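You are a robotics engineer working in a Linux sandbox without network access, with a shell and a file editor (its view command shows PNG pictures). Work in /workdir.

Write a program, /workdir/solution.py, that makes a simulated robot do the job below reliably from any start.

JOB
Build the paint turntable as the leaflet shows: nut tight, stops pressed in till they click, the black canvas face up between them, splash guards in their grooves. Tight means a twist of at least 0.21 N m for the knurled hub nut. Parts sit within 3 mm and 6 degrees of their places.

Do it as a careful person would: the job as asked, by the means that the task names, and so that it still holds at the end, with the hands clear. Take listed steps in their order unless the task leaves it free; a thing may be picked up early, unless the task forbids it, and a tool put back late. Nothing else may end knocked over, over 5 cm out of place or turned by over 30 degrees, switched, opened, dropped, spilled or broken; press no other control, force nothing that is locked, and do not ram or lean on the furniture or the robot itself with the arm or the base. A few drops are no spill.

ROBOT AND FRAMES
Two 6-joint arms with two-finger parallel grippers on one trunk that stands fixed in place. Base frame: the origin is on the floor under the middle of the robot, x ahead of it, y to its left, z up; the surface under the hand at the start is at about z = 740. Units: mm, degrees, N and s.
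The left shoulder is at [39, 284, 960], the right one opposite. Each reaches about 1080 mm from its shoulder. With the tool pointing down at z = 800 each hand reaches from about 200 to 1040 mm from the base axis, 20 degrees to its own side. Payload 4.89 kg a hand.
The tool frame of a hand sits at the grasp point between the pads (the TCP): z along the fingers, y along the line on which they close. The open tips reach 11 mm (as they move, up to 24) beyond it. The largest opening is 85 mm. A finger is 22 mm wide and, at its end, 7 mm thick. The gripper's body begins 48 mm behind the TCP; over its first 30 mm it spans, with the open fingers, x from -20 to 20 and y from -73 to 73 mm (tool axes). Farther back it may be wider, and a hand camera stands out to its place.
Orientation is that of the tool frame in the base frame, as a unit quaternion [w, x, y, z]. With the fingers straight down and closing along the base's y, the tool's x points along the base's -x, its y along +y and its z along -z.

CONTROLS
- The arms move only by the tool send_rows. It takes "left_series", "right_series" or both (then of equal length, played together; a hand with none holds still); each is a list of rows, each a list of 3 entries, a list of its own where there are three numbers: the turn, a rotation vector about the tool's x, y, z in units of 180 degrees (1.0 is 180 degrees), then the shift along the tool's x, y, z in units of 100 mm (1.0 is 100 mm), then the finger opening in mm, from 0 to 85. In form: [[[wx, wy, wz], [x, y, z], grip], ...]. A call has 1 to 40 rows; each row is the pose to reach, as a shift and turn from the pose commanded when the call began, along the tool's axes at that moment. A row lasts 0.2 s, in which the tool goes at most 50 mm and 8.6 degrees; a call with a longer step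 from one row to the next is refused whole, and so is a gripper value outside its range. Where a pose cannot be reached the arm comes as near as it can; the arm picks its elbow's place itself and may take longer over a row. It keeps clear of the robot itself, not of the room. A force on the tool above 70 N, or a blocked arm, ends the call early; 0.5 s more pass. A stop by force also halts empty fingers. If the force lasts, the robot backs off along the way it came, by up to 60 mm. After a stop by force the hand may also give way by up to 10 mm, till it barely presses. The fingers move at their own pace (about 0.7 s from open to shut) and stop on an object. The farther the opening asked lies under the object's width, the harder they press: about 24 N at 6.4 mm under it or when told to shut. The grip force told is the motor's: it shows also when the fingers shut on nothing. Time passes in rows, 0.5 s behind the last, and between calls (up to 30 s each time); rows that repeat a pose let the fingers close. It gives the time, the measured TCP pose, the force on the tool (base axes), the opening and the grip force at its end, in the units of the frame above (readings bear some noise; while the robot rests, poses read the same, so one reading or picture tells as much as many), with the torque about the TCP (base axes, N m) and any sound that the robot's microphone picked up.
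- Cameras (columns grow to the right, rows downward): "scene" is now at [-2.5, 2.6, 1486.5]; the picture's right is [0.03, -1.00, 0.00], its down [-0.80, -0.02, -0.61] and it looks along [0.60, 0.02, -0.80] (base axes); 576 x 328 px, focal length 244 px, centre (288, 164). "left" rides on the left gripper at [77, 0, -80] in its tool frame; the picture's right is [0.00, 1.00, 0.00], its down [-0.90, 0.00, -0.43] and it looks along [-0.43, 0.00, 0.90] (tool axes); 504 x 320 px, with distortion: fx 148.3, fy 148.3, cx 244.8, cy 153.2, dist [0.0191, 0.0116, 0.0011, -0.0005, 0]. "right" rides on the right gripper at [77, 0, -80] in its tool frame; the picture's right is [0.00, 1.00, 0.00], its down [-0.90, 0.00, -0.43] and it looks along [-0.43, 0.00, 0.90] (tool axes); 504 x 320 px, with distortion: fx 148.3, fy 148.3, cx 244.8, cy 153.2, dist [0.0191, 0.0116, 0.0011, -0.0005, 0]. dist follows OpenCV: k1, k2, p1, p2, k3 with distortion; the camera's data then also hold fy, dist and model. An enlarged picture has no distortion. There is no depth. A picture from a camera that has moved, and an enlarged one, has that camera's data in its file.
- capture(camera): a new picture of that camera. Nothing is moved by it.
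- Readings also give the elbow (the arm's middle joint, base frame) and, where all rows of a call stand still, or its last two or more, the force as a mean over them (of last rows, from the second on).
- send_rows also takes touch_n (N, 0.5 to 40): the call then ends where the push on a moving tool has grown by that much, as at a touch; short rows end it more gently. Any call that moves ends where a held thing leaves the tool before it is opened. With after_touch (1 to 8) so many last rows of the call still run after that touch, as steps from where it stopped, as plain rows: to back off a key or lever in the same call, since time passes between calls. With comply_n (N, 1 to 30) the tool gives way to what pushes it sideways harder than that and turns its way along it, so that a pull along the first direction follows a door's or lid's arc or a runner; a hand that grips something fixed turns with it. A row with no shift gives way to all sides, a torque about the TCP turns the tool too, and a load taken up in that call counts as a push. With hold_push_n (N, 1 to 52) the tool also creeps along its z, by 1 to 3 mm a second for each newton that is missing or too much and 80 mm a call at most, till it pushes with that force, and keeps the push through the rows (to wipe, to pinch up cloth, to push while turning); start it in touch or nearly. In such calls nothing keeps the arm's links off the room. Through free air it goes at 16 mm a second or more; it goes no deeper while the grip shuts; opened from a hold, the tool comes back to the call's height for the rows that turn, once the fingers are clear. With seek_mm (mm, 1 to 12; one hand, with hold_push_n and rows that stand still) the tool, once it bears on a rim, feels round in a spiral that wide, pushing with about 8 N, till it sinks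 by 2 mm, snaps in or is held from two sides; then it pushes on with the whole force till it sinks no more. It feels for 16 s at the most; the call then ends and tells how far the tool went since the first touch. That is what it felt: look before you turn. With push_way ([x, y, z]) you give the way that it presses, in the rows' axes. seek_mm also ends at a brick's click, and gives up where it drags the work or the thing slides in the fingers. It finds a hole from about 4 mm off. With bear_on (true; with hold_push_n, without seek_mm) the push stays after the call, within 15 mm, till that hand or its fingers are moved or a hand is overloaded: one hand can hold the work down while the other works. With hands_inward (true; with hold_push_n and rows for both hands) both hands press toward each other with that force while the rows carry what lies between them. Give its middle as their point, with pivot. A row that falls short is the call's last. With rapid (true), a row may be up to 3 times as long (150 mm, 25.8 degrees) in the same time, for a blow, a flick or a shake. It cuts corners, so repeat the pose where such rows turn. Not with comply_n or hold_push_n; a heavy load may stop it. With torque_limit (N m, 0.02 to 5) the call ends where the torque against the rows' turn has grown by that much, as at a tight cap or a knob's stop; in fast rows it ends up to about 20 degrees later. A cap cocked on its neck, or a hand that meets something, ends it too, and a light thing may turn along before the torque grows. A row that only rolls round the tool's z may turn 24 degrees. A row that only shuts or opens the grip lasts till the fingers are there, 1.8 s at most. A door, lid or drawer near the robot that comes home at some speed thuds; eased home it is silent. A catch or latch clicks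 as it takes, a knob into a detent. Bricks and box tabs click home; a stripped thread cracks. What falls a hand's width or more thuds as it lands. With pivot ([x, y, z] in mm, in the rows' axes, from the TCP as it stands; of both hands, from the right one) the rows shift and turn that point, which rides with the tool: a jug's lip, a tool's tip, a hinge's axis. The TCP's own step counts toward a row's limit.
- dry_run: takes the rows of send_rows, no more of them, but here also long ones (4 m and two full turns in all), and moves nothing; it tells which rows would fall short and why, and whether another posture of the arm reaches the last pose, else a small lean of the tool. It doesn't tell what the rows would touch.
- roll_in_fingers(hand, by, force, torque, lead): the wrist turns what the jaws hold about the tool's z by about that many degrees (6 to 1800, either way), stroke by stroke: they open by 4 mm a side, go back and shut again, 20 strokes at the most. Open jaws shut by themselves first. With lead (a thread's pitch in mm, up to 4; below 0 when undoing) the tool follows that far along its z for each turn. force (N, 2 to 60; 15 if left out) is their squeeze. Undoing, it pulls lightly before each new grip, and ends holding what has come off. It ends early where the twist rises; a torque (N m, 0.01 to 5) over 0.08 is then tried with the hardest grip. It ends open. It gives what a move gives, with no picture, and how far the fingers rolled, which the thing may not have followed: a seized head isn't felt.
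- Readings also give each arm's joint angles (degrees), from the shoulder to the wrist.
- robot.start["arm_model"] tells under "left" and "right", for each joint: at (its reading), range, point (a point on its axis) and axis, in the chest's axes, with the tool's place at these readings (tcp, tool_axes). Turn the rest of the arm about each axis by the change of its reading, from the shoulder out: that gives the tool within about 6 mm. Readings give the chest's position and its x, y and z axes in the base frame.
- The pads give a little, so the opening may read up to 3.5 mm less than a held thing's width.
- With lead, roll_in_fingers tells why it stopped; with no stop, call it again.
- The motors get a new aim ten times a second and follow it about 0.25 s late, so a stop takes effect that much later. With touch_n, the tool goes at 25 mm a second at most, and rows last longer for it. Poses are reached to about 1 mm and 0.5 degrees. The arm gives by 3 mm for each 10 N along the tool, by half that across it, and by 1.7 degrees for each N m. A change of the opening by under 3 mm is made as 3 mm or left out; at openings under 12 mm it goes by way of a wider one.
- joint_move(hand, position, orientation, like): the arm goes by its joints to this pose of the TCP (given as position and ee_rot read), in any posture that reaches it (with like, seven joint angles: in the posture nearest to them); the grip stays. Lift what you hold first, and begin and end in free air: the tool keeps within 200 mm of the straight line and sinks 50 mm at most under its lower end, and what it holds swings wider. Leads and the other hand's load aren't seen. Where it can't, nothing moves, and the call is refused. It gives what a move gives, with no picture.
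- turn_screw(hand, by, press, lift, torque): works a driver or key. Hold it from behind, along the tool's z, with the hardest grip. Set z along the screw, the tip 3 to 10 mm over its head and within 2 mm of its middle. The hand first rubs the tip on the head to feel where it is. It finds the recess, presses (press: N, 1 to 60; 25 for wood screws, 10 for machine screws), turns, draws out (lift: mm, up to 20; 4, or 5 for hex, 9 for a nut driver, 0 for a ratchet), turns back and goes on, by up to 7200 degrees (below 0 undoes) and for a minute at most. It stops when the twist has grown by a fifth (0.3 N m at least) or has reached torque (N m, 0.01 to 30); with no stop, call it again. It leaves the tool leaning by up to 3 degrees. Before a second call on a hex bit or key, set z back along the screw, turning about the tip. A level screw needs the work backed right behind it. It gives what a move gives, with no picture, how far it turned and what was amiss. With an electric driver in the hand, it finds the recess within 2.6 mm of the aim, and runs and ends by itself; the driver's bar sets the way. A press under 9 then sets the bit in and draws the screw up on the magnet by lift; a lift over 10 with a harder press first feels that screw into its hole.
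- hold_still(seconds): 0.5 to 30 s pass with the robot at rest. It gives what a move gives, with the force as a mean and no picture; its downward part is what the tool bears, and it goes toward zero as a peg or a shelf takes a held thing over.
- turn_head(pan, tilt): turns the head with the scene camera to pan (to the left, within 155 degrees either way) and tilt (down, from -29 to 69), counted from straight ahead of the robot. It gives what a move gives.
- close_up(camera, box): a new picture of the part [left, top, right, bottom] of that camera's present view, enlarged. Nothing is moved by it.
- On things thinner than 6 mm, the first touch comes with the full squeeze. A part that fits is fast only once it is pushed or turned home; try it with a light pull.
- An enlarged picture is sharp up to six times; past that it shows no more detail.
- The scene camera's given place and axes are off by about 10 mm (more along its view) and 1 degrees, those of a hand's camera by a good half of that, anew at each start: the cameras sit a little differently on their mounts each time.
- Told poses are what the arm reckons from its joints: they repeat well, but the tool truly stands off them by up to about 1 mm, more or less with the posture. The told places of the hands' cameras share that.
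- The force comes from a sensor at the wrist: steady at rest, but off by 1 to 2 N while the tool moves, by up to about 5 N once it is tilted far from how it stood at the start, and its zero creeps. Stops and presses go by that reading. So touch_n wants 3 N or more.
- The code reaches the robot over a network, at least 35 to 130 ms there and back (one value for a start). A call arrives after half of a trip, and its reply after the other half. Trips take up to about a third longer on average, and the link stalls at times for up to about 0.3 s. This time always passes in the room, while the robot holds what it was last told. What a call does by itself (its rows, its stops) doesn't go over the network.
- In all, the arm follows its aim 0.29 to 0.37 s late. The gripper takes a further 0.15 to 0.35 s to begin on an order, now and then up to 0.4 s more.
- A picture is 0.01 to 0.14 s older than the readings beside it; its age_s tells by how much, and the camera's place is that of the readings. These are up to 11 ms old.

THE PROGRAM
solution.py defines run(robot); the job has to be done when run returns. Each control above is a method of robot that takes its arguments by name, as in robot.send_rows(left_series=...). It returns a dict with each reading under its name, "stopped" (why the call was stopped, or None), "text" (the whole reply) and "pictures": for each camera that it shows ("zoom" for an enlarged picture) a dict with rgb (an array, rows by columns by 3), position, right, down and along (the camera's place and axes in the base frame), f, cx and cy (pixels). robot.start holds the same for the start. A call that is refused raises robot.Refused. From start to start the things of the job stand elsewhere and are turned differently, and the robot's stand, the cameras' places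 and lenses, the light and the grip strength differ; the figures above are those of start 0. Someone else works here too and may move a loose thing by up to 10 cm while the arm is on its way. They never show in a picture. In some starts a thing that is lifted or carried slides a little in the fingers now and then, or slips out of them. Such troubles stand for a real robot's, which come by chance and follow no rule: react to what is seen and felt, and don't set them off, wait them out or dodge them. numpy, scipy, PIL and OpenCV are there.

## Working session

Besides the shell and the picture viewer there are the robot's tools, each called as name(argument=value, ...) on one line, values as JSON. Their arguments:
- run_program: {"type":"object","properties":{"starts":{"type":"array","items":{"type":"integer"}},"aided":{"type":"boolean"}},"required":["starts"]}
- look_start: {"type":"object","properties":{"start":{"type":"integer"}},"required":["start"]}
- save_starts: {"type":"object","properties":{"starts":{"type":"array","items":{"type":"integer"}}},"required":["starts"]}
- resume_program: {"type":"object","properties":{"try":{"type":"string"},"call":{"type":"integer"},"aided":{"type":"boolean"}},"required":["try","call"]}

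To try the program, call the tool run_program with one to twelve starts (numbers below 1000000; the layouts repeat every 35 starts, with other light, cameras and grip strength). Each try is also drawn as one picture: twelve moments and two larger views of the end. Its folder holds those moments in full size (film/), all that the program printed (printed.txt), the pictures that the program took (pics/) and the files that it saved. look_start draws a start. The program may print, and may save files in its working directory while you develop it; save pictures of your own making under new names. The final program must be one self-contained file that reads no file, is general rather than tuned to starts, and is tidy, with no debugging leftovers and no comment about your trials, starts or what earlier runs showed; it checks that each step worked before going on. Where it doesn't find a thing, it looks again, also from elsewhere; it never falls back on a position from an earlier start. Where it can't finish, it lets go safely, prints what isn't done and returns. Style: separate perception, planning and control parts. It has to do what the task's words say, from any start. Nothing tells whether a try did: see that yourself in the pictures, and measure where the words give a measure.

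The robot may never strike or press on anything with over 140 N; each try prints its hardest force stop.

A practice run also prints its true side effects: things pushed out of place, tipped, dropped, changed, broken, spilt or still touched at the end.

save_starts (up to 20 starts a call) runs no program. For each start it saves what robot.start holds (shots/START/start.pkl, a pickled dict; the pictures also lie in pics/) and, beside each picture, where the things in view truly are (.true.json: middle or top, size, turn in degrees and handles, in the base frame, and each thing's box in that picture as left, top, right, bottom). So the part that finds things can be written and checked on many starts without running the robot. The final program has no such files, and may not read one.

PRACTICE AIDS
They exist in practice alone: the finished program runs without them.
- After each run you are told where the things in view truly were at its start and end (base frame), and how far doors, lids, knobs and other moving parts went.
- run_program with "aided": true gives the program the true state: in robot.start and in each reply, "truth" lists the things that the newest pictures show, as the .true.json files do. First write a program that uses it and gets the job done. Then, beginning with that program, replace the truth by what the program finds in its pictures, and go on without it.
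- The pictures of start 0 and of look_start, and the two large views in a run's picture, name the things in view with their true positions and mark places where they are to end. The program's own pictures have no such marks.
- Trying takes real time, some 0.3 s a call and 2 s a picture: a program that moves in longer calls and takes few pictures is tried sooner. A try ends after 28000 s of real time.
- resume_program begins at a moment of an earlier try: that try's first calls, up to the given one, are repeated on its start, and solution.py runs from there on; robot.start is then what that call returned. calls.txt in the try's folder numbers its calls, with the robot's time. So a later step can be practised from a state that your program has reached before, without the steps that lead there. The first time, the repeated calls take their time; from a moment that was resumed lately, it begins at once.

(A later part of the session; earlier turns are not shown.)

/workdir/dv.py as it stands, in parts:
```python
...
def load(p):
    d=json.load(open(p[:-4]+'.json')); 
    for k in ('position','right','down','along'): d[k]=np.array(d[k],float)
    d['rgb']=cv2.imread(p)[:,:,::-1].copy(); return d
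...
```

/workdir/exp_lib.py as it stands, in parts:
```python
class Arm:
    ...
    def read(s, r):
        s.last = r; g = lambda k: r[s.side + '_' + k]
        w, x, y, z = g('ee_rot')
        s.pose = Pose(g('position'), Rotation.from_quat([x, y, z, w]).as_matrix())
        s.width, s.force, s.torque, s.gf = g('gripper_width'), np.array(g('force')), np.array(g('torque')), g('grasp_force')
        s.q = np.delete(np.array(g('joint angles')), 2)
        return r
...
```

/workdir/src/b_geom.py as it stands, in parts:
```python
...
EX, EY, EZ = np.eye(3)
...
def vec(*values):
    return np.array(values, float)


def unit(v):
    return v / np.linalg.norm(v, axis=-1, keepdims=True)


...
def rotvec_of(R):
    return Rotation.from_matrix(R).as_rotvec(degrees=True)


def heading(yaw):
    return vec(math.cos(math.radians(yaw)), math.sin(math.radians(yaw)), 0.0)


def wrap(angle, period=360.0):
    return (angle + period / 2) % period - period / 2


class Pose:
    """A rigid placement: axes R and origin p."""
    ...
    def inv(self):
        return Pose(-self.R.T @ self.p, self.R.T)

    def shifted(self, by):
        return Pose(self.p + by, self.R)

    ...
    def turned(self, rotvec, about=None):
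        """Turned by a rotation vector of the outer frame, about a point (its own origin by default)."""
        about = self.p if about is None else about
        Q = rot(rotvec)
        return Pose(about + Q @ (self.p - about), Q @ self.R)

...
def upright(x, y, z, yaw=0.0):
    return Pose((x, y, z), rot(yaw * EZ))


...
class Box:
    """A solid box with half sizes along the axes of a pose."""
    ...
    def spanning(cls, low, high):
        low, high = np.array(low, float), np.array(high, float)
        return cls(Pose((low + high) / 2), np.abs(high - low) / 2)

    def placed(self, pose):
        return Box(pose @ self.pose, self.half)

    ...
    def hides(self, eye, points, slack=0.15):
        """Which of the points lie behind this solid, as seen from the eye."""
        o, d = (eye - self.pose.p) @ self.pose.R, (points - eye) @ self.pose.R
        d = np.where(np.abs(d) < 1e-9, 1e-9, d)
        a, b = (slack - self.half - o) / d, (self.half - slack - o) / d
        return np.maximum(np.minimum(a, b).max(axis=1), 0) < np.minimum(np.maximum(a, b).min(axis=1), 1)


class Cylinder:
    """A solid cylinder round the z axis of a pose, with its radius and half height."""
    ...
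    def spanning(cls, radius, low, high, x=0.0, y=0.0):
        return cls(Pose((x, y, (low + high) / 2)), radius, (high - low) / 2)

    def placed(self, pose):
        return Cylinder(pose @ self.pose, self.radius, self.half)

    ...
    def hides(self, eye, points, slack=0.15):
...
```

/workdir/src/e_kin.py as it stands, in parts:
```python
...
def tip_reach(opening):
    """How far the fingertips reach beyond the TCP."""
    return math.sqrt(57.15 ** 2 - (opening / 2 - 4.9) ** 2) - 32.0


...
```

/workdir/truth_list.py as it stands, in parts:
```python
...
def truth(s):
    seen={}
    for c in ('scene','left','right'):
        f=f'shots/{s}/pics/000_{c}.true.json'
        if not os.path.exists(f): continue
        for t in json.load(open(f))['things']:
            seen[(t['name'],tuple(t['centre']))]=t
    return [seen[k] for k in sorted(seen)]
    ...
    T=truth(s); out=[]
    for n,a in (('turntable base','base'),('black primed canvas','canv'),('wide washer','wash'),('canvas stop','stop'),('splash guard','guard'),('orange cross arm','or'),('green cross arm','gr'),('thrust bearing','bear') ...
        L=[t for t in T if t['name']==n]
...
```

```bash
cd /workdir && cat > src/c_kit.py <<'E'
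# ======================================================================================
# The kit: each shape has its origin in the middle of its foot
# ======================================================================================

TABLE_Z = 740.0
PLATE_TOP, SPINDLE_TOP, POST_TOP, GROOVE = 17.0, 47.0, 87.0, 122.5
HUB_DECK, STUD_TOP, BAR_HEIGHT, STOP_CIRCLE, NUT_PITCH = 24.0, 57.0, 14.0, 82.0, 1.5
QUARTERS = (0.0, 90.0, 180.0, 270.0)


def ring(radius, z, x=0.0, y=0.0):
    """Edge samples, as rows of place and direction, round a level circle."""
    t = np.linspace(0, 2 * math.pi, int(12 + 3 * radius), endpoint=False)
    return np.c_[x + radius * np.cos(t), y + radius * np.sin(t), np.full(len(t), z), -np.sin(t), np.cos(t), 0 * t]


def line(start, end, spacing):
    start, way = np.array(start, float), np.subtract(end, start)
    count = max(2, round(np.linalg.norm(way) / spacing))
    t = (np.arange(count) + 1.0) / (count + 1)
    return np.c_[start + t[:, None] * way, np.tile(unit(way), (count, 1))]


def outline(corners, z, spacing):
    return np.vstack([line((*a, z), (*b, z), spacing) for a, b in zip(corners, [*corners[1:], corners[0]])])


def rectangle(half_x, half_y, x=0.0, y=0.0):
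    return [(x + half_x, y + half_y), (x - half_x, y + half_y), (x - half_x, y - half_y), (x + half_x, y - half_y)]


def prism(corners, low, high, spacing):
    uprights = [line((*c, low), (*c, high), spacing) for c in corners]
    return np.vstack([outline(corners, low, spacing), outline(corners, high, spacing), *uprights])


def placed_edges(edges, pose):
    return np.c_[pose(edges[:, :3]), edges[:, 3:] @ pose.R.T]


def four_times(edges):
    return np.vstack([placed_edges(edges, upright(0, 0, 0, yaw)) for yaw in QUARTERS])


def slab(half_x, half_y, low, high, x=0.0, y=0.0):
    return Box.spanning((x - half_x, y - half_y, low), (x + half_x, y + half_y, high))


class Shape:
    """What a kind of thing looks like and what room it takes.

    face is the solid whose top shows its colour, period the turn after which it looks the same (0 if round),
    barrels are upright round walls (radius, low, high) whose outline depends on where they are seen from.
    """

    def __init__(self, name, colour, period, solids, edges, barrels=(), face=None):
        self.name, self.colour, self.period = name, colour, period
        self.solids, self.edges, self.barrels = solids, np.vstack(edges), barrels
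        self.face = face or solids[0]
        self.face_z = self.face.pose.p[2] + np.atleast_1d(self.face.half)[-1]
        self.height = self.edges[:, 2].max()
        self.radius = np.hypot(self.edges[:, 0], self.edges[:, 1]).max()

    def edges_from(self, eye):
        """All edge samples, with the outlines of round walls for an eye in the shape's frame."""
        found, bearing = [self.edges], math.degrees(math.atan2(eye[1], eye[0]))
        for radius, low, high in self.barrels:
            if math.hypot(eye[0], eye[1]) > 1.5 * radius:
                spread = math.degrees(math.acos(radius / math.hypot(eye[0], eye[1])))
                for foot in (radius * heading(bearing + spread), radius * heading(bearing - spread)):
                    found.append(line(foot + low * EZ, foot + high * EZ, 2.0))
        return np.vstack(found)


def _base():
    half = [(110.5, 110.5), (119.25, 110.5), (119.25, 117.6), (125.75, 117.6), (125.75, 110.5), (134.5, 110.5)]
    top = half + [(134.5, 134.5)] + [c[::-1] for c in half[:0:-1]]
    post = [outline(top, POST_TOP, 3.0)]
    post += [line((*c, PLATE_TOP), (*c, POST_TOP), 9.0) for c in rectangle(12, 12, GROOVE, GROOVE)]
    post += [line((134.5, -110, PLATE_TOP), (134.5, 110, PLATE_TOP), 6.0)]
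    solids = [slab(134.5, 134.5, 0, PLATE_TOP), Cylinder.spanning(5, PLATE_TOP, SPINDLE_TOP - 3),
              Cylinder.spanning(3.2, PLATE_TOP, SPINDLE_TOP)]
    solids += [slab(12, 12, PLATE_TOP, POST_TOP, x, y) for x, y in rectangle(GROOVE, GROOVE)]
    return Shape("base", "wood", 90, solids, [four_times(np.vstack(post)), ring(3.2, SPINDLE_TOP)],
                 [(5, PLATE_TOP + 14, SPINDLE_TOP - 4)])


def _hub():
    lug = [(13.2, 13.2), (23.5, 13.2), (19.0, 19.0), (13.2, 23.5)]
    lugs = four_times(np.vstack([outline(lug, 30, 1.5), line((13.2, 13.2, 24), (23.5, 13.2, 24), 2.0),
                                 line((13.2, 13.2, 24), (13.2, 23.5, 24), 2.0)]))
    solids = [Cylinder.spanning(27.6, 0, HUB_DECK), Cylinder.spanning(5, HUB_DECK, STUD_TOP - 4),
              Cylinder.spanning(3, HUB_DECK, STUD_TOP)]
    solids += [slab(3.5, 3.5, HUB_DECK, 30, x, y) for x, y in rectangle(16.7, 16.7)]
    return Shape("hub", "purple", 90, solids, [ring(27.8, 0.3), ring(27.6, HUB_DECK), lugs, ring(3.0, STUD_TOP)],
                 [(28, 1, HUB_DECK - 1), (5, 32, STUD_TOP - 5)])


def _bar(colour, notch_up):
    flat, notched = (0.0, BAR_HEIGHT) if notch_up else (BAR_HEIGHT, 0.0)
    middle = BAR_HEIGHT / 2
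    edges = [outline(rectangle(100, 12), flat, 4.0), outline(rectangle(12.5, 12), middle, 3.0),
             ring(5.8, flat), ring(5.8, middle)]
    solids = [slab(12.5, 12, flat, middle)]
    for side in (1, -1):
        edges += [outline(rectangle(43.75, 12, side * 56.25), notched, 4.0)]
        edges += [ring(3.8, z, side * STOP_CIRCLE) for z in (0.0, BAR_HEIGHT)]
        edges += [line((side * 100, y, 0), (side * 100, y, BAR_HEIGHT), 3.0) for y in (12, -12)]
        solids += [slab(43.75, 12, 0, BAR_HEIGHT, side * 56.25)]
    return Shape(colour + " cross arm", colour, 180, solids, edges, face=slab(100, 12, 0, BAR_HEIGHT))


def _disc(name, colour, radius, bore, height):
    edges = [ring(radius, height), ring(bore, height), ring(radius, 0)]
    return Shape(name, colour, 0, [Cylinder.spanning(radius, 0, height)], edges,
                 [(radius, 1, height - 1)] if height > 5 else [])


def _board(name, colour, period, half_x, half_y, height, spacing):
    return Shape(name, colour, period, [slab(half_x, half_y, 0, height)],
                 [prism(rectangle(half_x, half_y), 0, height, spacing)])


BASE, HUB = _base(), _hub()
ORANGE_BAR, GREEN_BAR = _bar("orange", True), _bar("green", False)
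WASHER = _disc("washer", "steel", 17.0, 5.7, 2.0)
BEARING = _disc("thrust bearing", "steel", 20.0, 5.9, 11.0)
NUT = _disc("hub nut", "black", 15.9, 5.5, 14.0)
STOP = Shape("stop", "red", 0, [Cylinder.spanning(12.8, 0, 10), Cylinder.spanning(5, 10, 21),
                                Cylinder.spanning(2.85, 10, 24), Cylinder.spanning(3.5, -10, 0)],
             [ring(12.9, 0), ring(12.8, 10), ring(2.85, 24)], [(13, 1, 9), (5, 12, 20)])
CANVAS = _board("canvas", "black", 90, 75, 75, 18, 5.0)
GUARD = _board("splash guard", "white", 180, 117, 2.5, 95, 5.0)
GUARD.edges = np.vstack([GUARD.edges] + [line((x, -2.5, 95), (x, 2.5, 95), 0.6) for x in (117, -117)])


class Thing:
    """A thing of some shape where it is believed to be."""

    def __init__(self, shape, pose):
        self.shape, self.pose = shape, pose

    def solids(self):
        return [s.placed(self.pose) for s in self.shape.solids]


E
cat > src/d_see.py <<'E'
# ======================================================================================
# Perception: fitting the kit's edges to pictures
# ======================================================================================

FREE = 50.0
RESTING = vec(FREE, FREE, 0.15, 0.1, 0.1, FREE)


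def nudged(pose, x, axes=np.eye(3)):
    """A pose shifted by x[:3] and turned by x[3:], both along the given axes."""
    return pose.turned(axes @ x[3:]).shifted(axes @ x[:3])


class View:
    """An undistorted picture, its camera, and the robot's own solids that may hide things in it."""

    def __init__(self, picture, correction=Pose(), blockers=()):
        axes = np.c_[picture["right"], picture["down"], picture["along"]]
        self.told = Pose(picture["position"], Rotation.from_matrix(axes).as_matrix())
        self.camera, self.blockers = self.told @ correction, list(blockers)
        self.f, self.centre = picture["f"], vec(picture["cx"], picture["cy"]) - 0.5
        self.rgb = cv2.GaussianBlur(np.asarray(picture["rgb"], np.float32) / 255, (0, 0), 0.8)
        self.lab = cv2.cvtColor(self.rgb, cv2.COLOR_RGB2Lab)
        self.size = vec(*self.lab.shape[1::-1])
        grain = np.median(np.linalg.norm(np.gradient(self.lab, axis=0), axis=-1))
        self.faint = 0.35 + 1.6 * grain
        self.brightness = float(np.percentile(self.rgb.mean(axis=-1), 70))

    def project(self, points, camera=None):
        camera = camera or self.camera
        q = (points - camera.p) @ camera.R
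        return self.centre + self.f * q[..., :2] / np.maximum(q[..., 2:], 1e-3)

    def covers(self, pixels, border=2.0):
        return np.all((pixels >= border) & (pixels <= self.size - 1 - border), axis=-1)

    def shows(self, points, solids=()):
        """Which of the points lie in the picture and behind nothing."""
        seen = self.covers(self.project(points))
        for solid in (*self.blockers, *solids):
            if seen.any():
                seen[seen] = ~solid.hides(self.camera.p, points[seen])
        return seen

    def pixel_size(self, point):
        return max((point - self.camera.p) @ self.camera.R[:, 2], 40.0) / self.f

    def edge_offsets(self, pixels, normals, width):
        """For each sample, the offset along its normal to the likeliest edge nearby, and how plain that edge is."""
        steps = np.arange(-math.ceil(2.5 * width) - 2, math.ceil(2.5 * width) + 2.1, 0.5)
        across = pixels[:, None] + steps[:, None] * normals[:, None]
        along = normals[:, None, ::-1] * vec(1, -1)
        profile = sum(sample(self.lab, across + t * along) for t in (-1.2, 0.0, 1.2)) / 3
        slope = np.linalg.norm(profile[:, 2:] - profile[:, :-2], axis=-1)
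        before, here, after, steps = slope[:, :-2], slope[:, 1:-1], slope[:, 2:], steps[2:-2]
        merit = ((here >= before) & (here > after)) * np.sqrt(here) * np.exp(-0.5 * (steps / (1.3 * width)) ** 2)
        merit *= here ** 2 / (here ** 2 + self.faint ** 2)
        pick = np.arange(len(pixels)), merit.argmax(axis=1)
        a, b, c = before[pick], here[pick], after[pick]
        offsets = steps[pick[1]] + np.clip(0.25 * (a - c) / np.minimum(a - 2 * b + c, -1e-6), -0.5, 0.5)
        return offsets, (merit[pick] > 0) * b ** 4 / (b ** 4 + self.faint ** 4)


def sample(image, pixels):
    pixels = np.asarray(pixels, np.float32)
    return cv2.remap(image, pixels[..., 0], pixels[..., 1], cv2.INTER_LINEAR, borderMode=cv2.BORDER_REPLICATE)


class Match:
    """The edges of a shape at a pose, paired with the edges in a view."""

    def __init__(self, view, shape, pose, others, width):
        edges = shape.edges_from(pose.inv()(view.camera.p))
        own = [s.placed(pose) for s in shape.solids]
        edges = edges[view.shows(pose(edges[:, :3]), [*own, *others])]
        pixels = view.project(pose(edges[:, :3]))
        ways = view.project(pose(edges[:, :3] + 0.1 * edges[:, 3:])) - pixels
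        plain = np.linalg.norm(ways, axis=1) > 0.02 / view.pixel_size(pose.p)
        self.view, self.points, self.count = view, edges[plain, :3], int(plain.sum())
        self.normals = unit(ways[plain])[:, ::-1] * vec(-1, 1)
        self.offsets, self.weights = np.zeros(0), np.zeros(0)
        if self.count:
            self.offsets, self.weights = view.edge_offsets(pixels[plain], self.normals, width)
        self.targets = (pixels[plain] * self.normals).sum(axis=1) + self.offsets

    def errors(self, pose, camera):
        return (self.view.project(pose(self.points), camera) * self.normals).sum(axis=1) - self.targets

    def agreement(self):
        """How many samples have an edge right where they should."""
        tolerance = max(0.9, 0.25 / self.view.pixel_size(self.view.camera.p + 150 * self.view.camera.R[:, 2]))
        return float((self.weights / (1 + (self.offsets / tolerance) ** 4)).sum())


class Fit:
    """A fitted pose, the share of its visible edges that the pictures bear out, and how many were visible."""

    def __init__(self, pose, support, count):
        self.pose, self.support, self.count = pose, support, count


def adjust(views, shape, model, spread, others, capture):
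    """Robust Gauss-Newton on the edges; model(x, view) gives the pose and the camera, spread is the doubt of x."""
    x = np.zeros(len(spread))
    for share in (1.0, 0.7, 0.45, 0.3, 0.15, 0.0, 0.0):
        rows, errors, weights, widths = [], [], [], []
        for view in views:
            pose, view.camera = model(x, view)
            width = min(max(share * capture / view.pixel_size(pose.p), 1.2), 14.0)
            match = Match(view, shape, pose, others, width)
            if match.count:
                error = match.errors(pose, view.camera)
                rows.append(np.array([match.errors(*model(x + 0.01 * e, view)) - error for e in np.eye(len(x))]).T)
                errors.append(error)
                weights.append(match.weights * min(1.0, 30 / match.count) / (0.3 * width) ** 2)
                widths.append(np.full(match.count, 0.6 * width))
        if not rows:
            break
        J, error, weight, width = np.vstack(rows) / 0.01, *map(np.concatenate, (errors, weights, widths))
        step = np.zeros(len(x))
        for _ in range(4):
            w = weight / (1 + ((error + J @ step) / width) ** 2) ** 2
            step = -np.linalg.solve(J.T @ (w[:, None] * J) + np.diag(spread ** -2), J.T @ (w * error) + x / spread ** 2)
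        x += step
    matches = []
    for view in views:
        pose, view.camera = model(x, view)
        matches.append(Match(view, shape, pose, others, 1.5))
    count = sum(m.count for m in matches)
    return x, Fit(pose, sum(m.agreement() for m in matches) / max(count, 12), count)


def refine(views, shape, pose, spread=RESTING, others=(), capture=2.5, axes=np.eye(3)):
    """The pose near a guess at which the shape's edges best meet those in the views."""
    spread = spread if shape.period else np.where(np.abs(np.r_[0, 0, 0, pose.R[:, 2] @ axes]) > 0.9, 0.01, spread)
    return adjust(views, shape, lambda x, view: (nudged(pose, x, axes), view.camera), spread, others, capture)[1]


def calibrate(views, shape, pose, doubt, others=(), capture=4.0):
    """Fits a resting thing and the error of the views' common camera mount together; doubt is in mm and degrees."""
    start = views[0].told.inv() @ views[0].camera
    x, fit = adjust(views, shape, lambda x, view: (nudged(pose, x[:6]), view.told @ nudged(start, x[6:])),
                    np.r_[RESTING, np.repeat(doubt, 3)], others, capture)
    return nudged(start, x[6:]), fit


def gripper_blockers(opening):
    """Solids in the tool frame that hide things from the hand's own camera."""
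    tip, half = tip_reach(opening), opening / 2
    solids = [Box.spanning((-22, -40, -100), (22, 40, -52))]
    for side in (1, -1):
        solids += [Box.spanning((-11.8, side * (half - 0.6), tip - 40), (11.8, side * (half + 8.5), tip + 0.8)),
                   Box.spanning((-9, side * half, tip - 45), (9, side * (half + 16), tip - 6)),
                   Box.spanning((-21, side * min(half, 15), -95), (21, side * 80, tip - 34))]
    return solids


E
cat > dev.py <<'E'
import glob,json,os,sys,time
exec(''.join(open('src/'+f).read() for f in sorted(os.listdir('src')) if f[0] in 'abcde'))
np.set_printoptions(precision=2,suppress=True,linewidth=160)
def pic(p):
    d=json.load(open(p[:-4]+'.json')); d['rgb']=cv2.imread(p)[:,:,::-1].copy(); return d
CAM=Pose((77,0,-80),np.c_[[0,1,0],[-.9037,0,-.4282],[-.4282,0,.9037]])
def hand_view(p,w=85,corr=Pose()):
    v=View(pic(p),corr); tool=v.told@CAM.inv(); v.tool=tool; v.blockers=[s.placed(tool) for s in gripper_blockers(w)]; return v
def draw(view,items,scale=2):
    im=cv2.resize((view.rgb[:,:,::-1]*255).astype('u1'),None,fx=scale,fy=scale,interpolation=cv2.INTER_CUBIC)
    for shape,pose,*o in items:
        m=Match(view,shape,pose,o[0] if o else [],1.5)
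        for p,off,w in zip(view.project(pose(m.points)),m.offsets,m.weights):
            good=w>.5 and abs(off)<1.2
            cv2.circle(im,tuple(int(round((c+.5)*scale*4-2)) for c in p),4,(0,255,255) if good else (255,0,255),-1,cv2.LINE_AA,2)
    return im
def sheet(ims,cols,out='v/a.png',scale=1):
    h=max(i.shape[0] for i in ims); w=max(i.shape[1] for i in ims); M=np.zeros((-(-len(ims)//cols)*h,cols*w,3),'u1')
    for k,i in enumerate(ims): M[k//cols*h:k//cols*h+i.shape[0],k%cols*w:k%cols*w+i.shape[1]]=i
    cv2.imwrite(out,cv2.resize(M,None,fx=scale,fy=scale,interpolation=cv2.INTER_AREA))
from truth_list import truth
def T(s,name): return [t for t in truth(s%35) if name in t['name']]
def survey_pics(s): return sorted(glob.glob(f'runs/021_start{s}/pics/*.png'))[-17:]
STARTS=[0,1,5,8,9,12,15,17,45]
E
cat > t1.py <<'E'
exec(open('dev.py').read())
for s in STARTS:
    P=survey_pics(s); b=T(s,'turntable base')[0]; B=upright(*b['centre'][:2],740,wrap(b['yaw'],90))
    for ids in ([5,8,9,10,11],[12,13,14,15,16]):
        V=[hand_view(P[i]) for i in ids]; t0=time.time()
        c,f=calibrate(V[:2],BASE,B,(5,.6),capture=6); 
        for v in V: v.camera=v.told@c
        c,f=calibrate(V,BASE,f.pose,(3,.4),capture=3)
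        ind=[refine([v],BASE,f.pose,vec(5,5,.01,.01,.01,1 if k<2 else .01),capture=1) for k,v in enumerate(V)]
        print(s,c.p,rotvec_of(c.R),f.pose.p-B.p,'%.2f sup %.2f'%(f.pose.yaw,f.support),*[(i.pose.p-f.pose.p)[:2] for i in ind],'%.1fs'%(time.time()-t0))
    if s==9: sheet([draw(v,[(BASE,f.pose)]) for v in V[:4]],2)
E
python3 t1.py
```

```text
0 [ 3.64 -3.76  3.52] [-0.61 -0.31  0.02] [ 0.3  -1.58  0.  ] -2.42 sup 0.89 [-0.09  0.11] [-0.29 -0.1 ] [0.04 0.04] [-0.03 -0.02] [0.1  0.23] 0.3s
0 [-1.14  3.13 -1.73] [0.51 0.47 0.26] [ 0.64  0.62 -0.  ] -2.69 sup 0.43 [-0.24 -0.21] [ 0.13 -0.25] [0.06 0.13] [-0.01 -0.  ] [-0.02  0.07] 0.3s
1 [ 3.51  3.24 -7.52] [-0.09  0.41 -0.09] [-0.2   0.3  -0.02] -1.89 sup 0.88 [-0.18  0.01] [-0.05 -0.3 ] [-0.03 -0.01] [ 0.3  -0.02] [-0.01 -0.06] 0.3s
1 [ 1.54  2.18 -0.19] [-0.16 -0.46 -0.47] [ 0.55 -0.01 -0.  ] -2.02 sup 0.88 [-0.18  0.25] [-0.13 -0.26] [-0.04  0.  ] [0.1  0.01] [-0.04 -0.13] 0.3s
5 [-0.54 -4.99  3.13] [-0.29 -0.06 -0.24] [-0.16 -0.33  0.01] -0.21 sup 0.88 [0.36 0.25] [-0.1  0.1] [ 0.02 -0.02] [-0.09  0.  ] [0.04 0.11] 0.3s
5 [ 2.88  4.97 -1.27] [ 0.83 -0.77 -0.37] [ 0.46 -0.9  -0.01] -0.51 sup 0.86 [ 0.12 -0.3 ] [0.25 0.03] [ 0.   -0.02] [-0.22  0.09] [0.02 0.02] 0.4s
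8 [ 2.29 -2.94 -1.91] [ 0.51 -0.03  0.05] [ 0.14 -0.52 -0.  ] -0.38 sup 0.88 [0.23 0.11] [-0.09  0.12] [0.05 0.09] [-0.   -0.03] [-0.    0.04] 0.4s
8 [ 3.65 -1.04  3.5 ] [-0.56 -0.08  0.22] [0.59 0.16 0.01] -0.49 sup 0.87 [ 0.09 -0.06] [-0.04  0.08] [0.26 0.43] [-0.05  0.01] [0.03 0.06] 0.3s
9 [ 3.36  2.57 -1.58] [ 0.21 -0.58 -0.51] [-0.15  0.22 -0.  ] 0.26 sup 0.43 [0.03 0.01] [0.45 0.03] [0.07 0.24] [ 0.72 -0.23] [-0.07 -0.19] 0.3s
9 [1.14 0.11 2.51] [ 0.36  0.21 -0.06] [-1.72 -0.72  0.  ] 0.11 sup 0.88 [-0.13 -0.05] [ 0.03 -0.22] [ 0.01 -0.03] [-0.09  0.03] [0.03 0.05] 0.4s
12 [-5.28  5.14 -5.32] [0.63 0.35 0.22] [ 0.78 -1.26 -0.01] 0.07 sup 0.47 [0.22 0.02] [-0.04  0.44] [ 0.34 -0.23] [0.   0.01] [-0.08  1.29] 0.4s
12 [ 2.28  2.96 -3.2 ] [-0.2  -0.72 -0.24] [-0.05 -0.87 -0.  ] -0.06 sup 0.85 [ 0.13 -0.11] [0.07 0.08] [0.18 0.36] [-0.06  0.  ] [0.02 0.05] 0.3s
15 [-3.25  0.25 -3.23] [-0.33 -0.11  0.02] [ 0.05  0.4  -0.  ] 1.09 sup 0.51 [0.16 0.03] [-0.11  0.45] [-0.01 -0.01] [-0.15 -0.06] [-0.    0.01] 0.3s
15 [-2.   -3.67  0.79] [-0.65  0.45  0.33] [-1.46  0.75 -0.  ] 1.34 sup 0.88 [0.23 0.09] [-0.08  0.22] [0.01 0.  ] [-0.02  0.  ] [0.01 0.03] 0.4s
17 [ 1.56 -1.82 -2.36] [ 0.26 -0.45 -0.25] [-0.09 -0.27 -0.  ] 0.31 sup 0.88 [-0.03  0.12] [-0.15 -0.03] [-0.06 -0.08] [0.03 0.04] [-0.02 -0.1 ] 0.4s
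17 [-0.11 -3.84 -3.92] [-0.08  0.55  0.33] [ 0.54  1.   -0.  ] -0.02 sup 0.82 [0.26 0.12] [-0.16  0.15] [0.21 0.57] [ 0.01 -0.01] [-0.01  0.01] 0.3s
45 [  3.92   6.22 -14.75] [ 0.42 -0.51 -0.34] [ 1.14  0.37 -0.02] 0.15 sup 0.86 [ 0.23 -0.2 ] [0.25 0.08] [-0.04 -0.06] [-0.03  0.03] [ 0.   -0.03] 0.3s
45 [-6.25  0.37 -5.34] [-0.18  1.66  0.99] [ 1.32  1.02 -0.01] -0.30 sup 0.40 [-0.02 -0.71] [ 0.06 -0.14] [0.04 0.02] [-0.    0.08] [-0.14 -0.14] 0.3s
```

```bash
cd /workdir && ls && wc -l src/* && cat src/a_head.py src/b_geom.py src/c_kit.py
```

```text
dev.py
dv.py
exp_lib.py
lib0.py
meas.py
mk_exp.sh
mont.py
pics
reach_lib.py
reach_test.py
reach_test2.py
runs
shots
solution.py
src
start0
t1.py
truth_list.py
v
   14 src/a_head.py
  145 src/b_geom.py
  146 src/c_kit.py
  157 src/d_see.py
  113 src/e_kin.py
  575 total
"""Builds the paint turntable of the leaflet with two arms and their hand cameras.

Parts of this file: geometry, perception, planning, control, and the job's steps.
Units are mm, degrees, N and s; places are in the robot's base frame.
"""
import itertools
import math

import cv2
import numpy as np
from scipy import ndimage
from scipy.optimize import least_squares
from scipy.spatial.transform import Rotation

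# ======================================================================================
# Geometry
# ======================================================================================

EX, EY, EZ = np.eye(3)
TOOL_DOWN = np.diag([-1.0, 1.0, -1.0])


def vec(*values):
    return np.array(values, float)


def unit(v):
    return v / np.linalg.norm(v, axis=-1, keepdims=True)


def rot(rotvec):
    """Rotation matrix of a rotation vector in degrees."""
    return Rotation.from_rotvec(rotvec, degrees=True).as_matrix()


def rotvec_of(R):
    return Rotation.from_matrix(R).as_rotvec(degrees=True)


def heading(yaw):
    return vec(math.cos(math.radians(yaw)), math.sin(math.radians(yaw)), 0.0)


def wrap(angle, period=360.0):
    return (angle + period / 2) % period - period / 2


class Pose:
    """A rigid placement: axes R and origin p."""

    def __init__(self, p=(0.0, 0.0, 0.0), R=None):
        self.p = np.array(p, float)
        self.R = np.eye(3) if R is None else np.array(R, float)

    def __matmul__(self, other):
        return Pose(self.p + self.R @ other.p, self.R @ other.R)

    def __call__(self, points):
        return np.asarray(points, float) @ self.R.T + self.p

    def inv(self):
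        return Pose(-self.R.T @ self.p, self.R.T)

    def shifted(self, by):
        return Pose(self.p + by, self.R)

    def raised(self, dz):
        return self.shifted(dz * EZ)

    def at_height(self, z):
        return self.raised(z - self.p[2])

    def turned(self, rotvec, about=None):
        """Turned by a rotation vector of the outer frame, about a point (its own origin by default)."""
        about = self.p if about is None else about
        Q = rot(rotvec)
        return Pose(about + Q @ (self.p - about), Q @ self.R)

    def toward(self, other, t):
        return Pose(self.p + t * (other.p - self.p), self.R @ rot(t * rotvec_of(self.R.T @ other.R)))

    def gap(self, other):
        """Distance and angle to another pose."""
        return np.linalg.norm(other.p - self.p), np.linalg.norm(rotvec_of(self.R.T @ other.R))

    @property
    def yaw(self):
        return math.degrees(math.atan2(self.R[1, 0], self.R[0, 0]))

    @property
    def tilt(self):
        return math.degrees(math.acos(np.clip(self.R[2, 2], -1, 1)))


def upright(x, y, z, yaw=0.0):
    return Pose((x, y, z), rot(yaw * EZ))


def tool_down(p, yaw=0.0, lean=0.0):
    """A tool pointing down, its camera on the side opposite to heading(yaw), its tip leant toward that heading."""
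    return Pose(p, rot(yaw * EZ) @ rot(-lean * EY) @ TOOL_DOWN)


class Box:
    """A solid box with half sizes along the axes of a pose."""

    def __init__(self, pose, half):
        self.pose, self.half = pose, np.array(half, float)

    @classmethod
    def spanning(cls, low, high):
        low, high = np.array(low, float), np.array(high, float)
        return cls(Pose((low + high) / 2), np.abs(high - low) / 2)

    def placed(self, pose):
        return Box(pose @ self.pose, self.half)

    def distance(self, points):
        d = np.abs((points - self.pose.p) @ self.pose.R) - self.half
        return np.linalg.norm(np.maximum(d, 0), axis=-1) + np.minimum(d.max(axis=-1), 0)

    def hides(self, eye, points, slack=0.15):
        """Which of the points lie behind this solid, as seen from the eye."""
        o, d = (eye - self.pose.p) @ self.pose.R, (points - eye) @ self.pose.R
        d = np.where(np.abs(d) < 1e-9, 1e-9, d)
        a, b = (slack - self.half - o) / d, (self.half - slack - o) / d
        return np.maximum(np.minimum(a, b).max(axis=1), 0) < np.minimum(np.maximum(a, b).min(axis=1), 1)


class Cylinder:
    """A solid cylinder round the z axis of a pose, with its radius and half height."""

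    def __init__(self, pose, radius, half):
        self.pose, self.radius, self.half = pose, radius, half

    @classmethod
    def spanning(cls, radius, low, high, x=0.0, y=0.0):
        return cls(Pose((x, y, (low + high) / 2)), radius, (high - low) / 2)

    def placed(self, pose):
        return Cylinder(pose @ self.pose, self.radius, self.half)

    def distance(self, points):
        q = (points - self.pose.p) @ self.pose.R
        d = np.stack([np.hypot(q[..., 0], q[..., 1]) - self.radius, np.abs(q[..., 2]) - self.half], -1)
        return np.linalg.norm(np.maximum(d, 0), axis=-1) + np.minimum(d.max(axis=-1), 0)

    def hides(self, eye, points, slack=0.15):
        o, d = (eye - self.pose.p) @ self.pose.R, (points - eye) @ self.pose.R
        d = np.where(np.abs(d) < 1e-9, 1e-9, d)
        a, b = (d[:, :2] ** 2).sum(axis=1), d[:, :2] @ o[:2]
        disc = b * b - a * (o[:2] @ o[:2] - (self.radius - slack) ** 2)
        root = np.sqrt(np.maximum(disc, 0))
        low, high = (slack - self.half - o[2]) / d[:, 2], (self.half - slack - o[2]) / d[:, 2]
        enter = np.maximum(np.maximum((-b - root) / a, np.minimum(low, high)), 0)
        leave = np.minimum(np.minimum((-b + root) / a, np.maximum(low, high)), 1)
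        return (disc > 0) & (enter < leave)


# ======================================================================================
# The kit: each shape has its origin in the middle of its foot
# ======================================================================================

TABLE_Z = 740.0
PLATE_TOP, SPINDLE_TOP, POST_TOP, GROOVE = 17.0, 47.0, 87.0, 122.5
HUB_DECK, STUD_TOP, BAR_HEIGHT, STOP_CIRCLE, NUT_PITCH = 24.0, 57.0, 14.0, 82.0, 1.5
QUARTERS = (0.0, 90.0, 180.0, 270.0)


def ring(radius, z, x=0.0, y=0.0):
    """Edge samples, as rows of place and direction, round a level circle."""
    t = np.linspace(0, 2 * math.pi, int(12 + 3 * radius), endpoint=False)
    return np.c_[x + radius * np.cos(t), y + radius * np.sin(t), np.full(len(t), z), -np.sin(t), np.cos(t), 0 * t]


def line(start, end, spacing):
    start, way = np.array(start, float), np.subtract(end, start)
    count = max(2, round(np.linalg.norm(way) / spacing))
    t = (np.arange(count) + 1.0) / (count + 1)
    return np.c_[start + t[:, None] * way, np.tile(unit(way), (count, 1))]


def outline(corners, z, spacing):
    return np.vstack([line((*a, z), (*b, z), spacing) for a, b in zip(corners, [*corners[1:], corners[0]])])


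def rectangle(half_x, half_y, x=0.0, y=0.0):
    return [(x + half_x, y + half_y), (x - half_x, y + half_y), (x - half_x, y - half_y), (x + half_x, y - half_y)]


def prism(corners, low, high, spacing):
    uprights = [line((*c, low), (*c, high), spacing) for c in corners]
    return np.vstack([outline(corners, low, spacing), outline(corners, high, spacing), *uprights])


def placed_edges(edges, pose):
    return np.c_[pose(edges[:, :3]), edges[:, 3:] @ pose.R.T]


def four_times(edges):
    return np.vstack([placed_edges(edges, upright(0, 0, 0, yaw)) for yaw in QUARTERS])


def slab(half_x, half_y, low, high, x=0.0, y=0.0):
    return Box.spanning((x - half_x, y - half_y, low), (x + half_x, y + half_y, high))


class Shape:
    """What a kind of thing looks like and what room it takes.

    face is the solid whose top shows its colour, period the turn after which it looks the same (0 if round),
    barrels are upright round walls (radius, low, high) whose outline depends on where they are seen from.
    """

    def __init__(self, name, colour, period, solids, edges, barrels=(), face=None):
        self.name, self.colour, self.period = name, colour, period
        self.solids, self.edges, self.barrels = solids, np.vstack(edges), barrels
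        self.face = face or solids[0]
        self.face_z = self.face.pose.p[2] + np.atleast_1d(self.face.half)[-1]
        self.height = self.edges[:, 2].max()
        self.radius = np.hypot(self.edges[:, 0], self.edges[:, 1]).max()

    def edges_from(self, eye):
        """All edge samples, with the outlines of round walls for an eye in the shape's frame."""
        found, bearing = [self.edges], math.degrees(math.atan2(eye[1], eye[0]))
        for radius, low, high in self.barrels:
            if math.hypot(eye[0], eye[1]) > 1.5 * radius:
                spread = math.degrees(math.acos(radius / math.hypot(eye[0], eye[1])))
                for foot in (radius * heading(bearing + spread), radius * heading(bearing - spread)):
                    found.append(line(foot + low * EZ, foot + high * EZ, 2.0))
        return np.vstack(found)


def _base():
    half = [(110.5, 110.5), (119.25, 110.5), (119.25, 117.6), (125.75, 117.6), (125.75, 110.5), (134.5, 110.5)]
    top = half + [(134.5, 134.5)] + [c[::-1] for c in half[:0:-1]]
    post = [outline(top, POST_TOP, 3.0)]
    post += [line((*c, PLATE_TOP), (*c, POST_TOP), 9.0) for c in rectangle(12, 12, GROOVE, GROOVE)]
    post += [line((134.5, -110, PLATE_TOP), (134.5, 110, PLATE_TOP), 6.0)]
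    solids = [slab(134.5, 134.5, 0, PLATE_TOP), Cylinder.spanning(5, PLATE_TOP, SPINDLE_TOP - 3),
              Cylinder.spanning(3.2, PLATE_TOP, SPINDLE_TOP)]
    solids += [slab(12, 12, PLATE_TOP, POST_TOP, x, y) for x, y in rectangle(GROOVE, GROOVE)]
    return Shape("base", "wood", 90, solids, [four_times(np.vstack(post)), ring(3.2, SPINDLE_TOP)],
                 [(5, PLATE_TOP + 14, SPINDLE_TOP - 4)])


def _hub():
    lug = [(13.2, 13.2), (23.5, 13.2), (19.0, 19.0), (13.2, 23.5)]
    lugs = four_times(np.vstack([outline(lug, 30, 1.5), line((13.2, 13.2, 24), (23.5, 13.2, 24), 2.0),
                                 line((13.2, 13.2, 24), (13.2, 23.5, 24), 2.0)]))
    solids = [Cylinder.spanning(27.6, 0, HUB_DECK), Cylinder.spanning(5, HUB_DECK, STUD_TOP - 4),
              Cylinder.spanning(3, HUB_DECK, STUD_TOP)]
    solids += [slab(3.5, 3.5, HUB_DECK, 30, x, y) for x, y in rectangle(16.7, 16.7)]
    return Shape("hub", "purple", 90, solids, [ring(27.8, 0.3), ring(27.6, HUB_DECK), lugs, ring(3.0, STUD_TOP)],
                 [(28, 1, HUB_DECK - 1), (5, 32, STUD_TOP - 5)])


def _bar(colour, notch_up):
    flat, notched = (0.0, BAR_HEIGHT) if notch_up else (BAR_HEIGHT, 0.0)
    middle = BAR_HEIGHT / 2
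    edges = [outline(rectangle(100, 12), flat, 4.0), outline(rectangle(12.5, 12), middle, 3.0),
             ring(5.8, flat), ring(5.8, middle)]
    solids = [slab(12.5, 12, flat, middle)]
    for side in (1, -1):
        edges += [outline(rectangle(43.75, 12, side * 56.25), notched, 4.0)]
        edges += [ring(3.8, z, side * STOP_CIRCLE) for z in (0.0, BAR_HEIGHT)]
        edges += [line((side * 100, y, 0), (side * 100, y, BAR_HEIGHT), 3.0) for y in (12, -12)]
        solids += [slab(43.75, 12, 0, BAR_HEIGHT, side * 56.25)]
    return Shape(colour + " cross arm", colour, 180, solids, edges, face=slab(100, 12, 0, BAR_HEIGHT))


def _disc(name, colour, radius, bore, height):
    edges = [ring(radius, height), ring(bore, height), ring(radius, 0)]
    return Shape(name, colour, 0, [Cylinder.spanning(radius, 0, height)], edges,
                 [(radius, 1, height - 1)] if height > 5 else [])


def _board(name, colour, period, half_x, half_y, height, spacing):
    return Shape(name, colour, period, [slab(half_x, half_y, 0, height)],
                 [prism(rectangle(half_x, half_y), 0, height, spacing)])


BASE, HUB = _base(), _hub()
ORANGE_BAR, GREEN_BAR = _bar("orange", True), _bar("green", False)
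WASHER = _disc("washer", "steel", 17.0, 5.7, 2.0)
BEARING = _disc("thrust bearing", "steel", 20.0, 5.9, 11.0)
NUT = _disc("hub nut", "black", 15.9, 5.5, 14.0)
STOP = Shape("stop", "red", 0, [Cylinder.spanning(12.8, 0, 10), Cylinder.spanning(5, 10, 21),
                                Cylinder.spanning(2.85, 10, 24), Cylinder.spanning(3.5, -10, 0)],
             [ring(12.9, 0), ring(12.8, 10), ring(2.85, 24)], [(13, 1, 9), (5, 12, 20)])
CANVAS = _board("canvas", "black", 90, 75, 75, 18, 5.0)
GUARD = _board("splash guard", "white", 180, 117, 2.5, 95, 5.0)
GUARD.edges = np.vstack([GUARD.edges] + [line((x, -2.5, 95), (x, 2.5, 95), 0.6) for x in (117, -117)])


class Thing:
    """A thing of some shape where it is believed to be."""

    def __init__(self, shape, pose):
        self.shape, self.pose = shape, pose

    def solids(self):
        return [s.placed(self.pose) for s in self.shape.solids]
```

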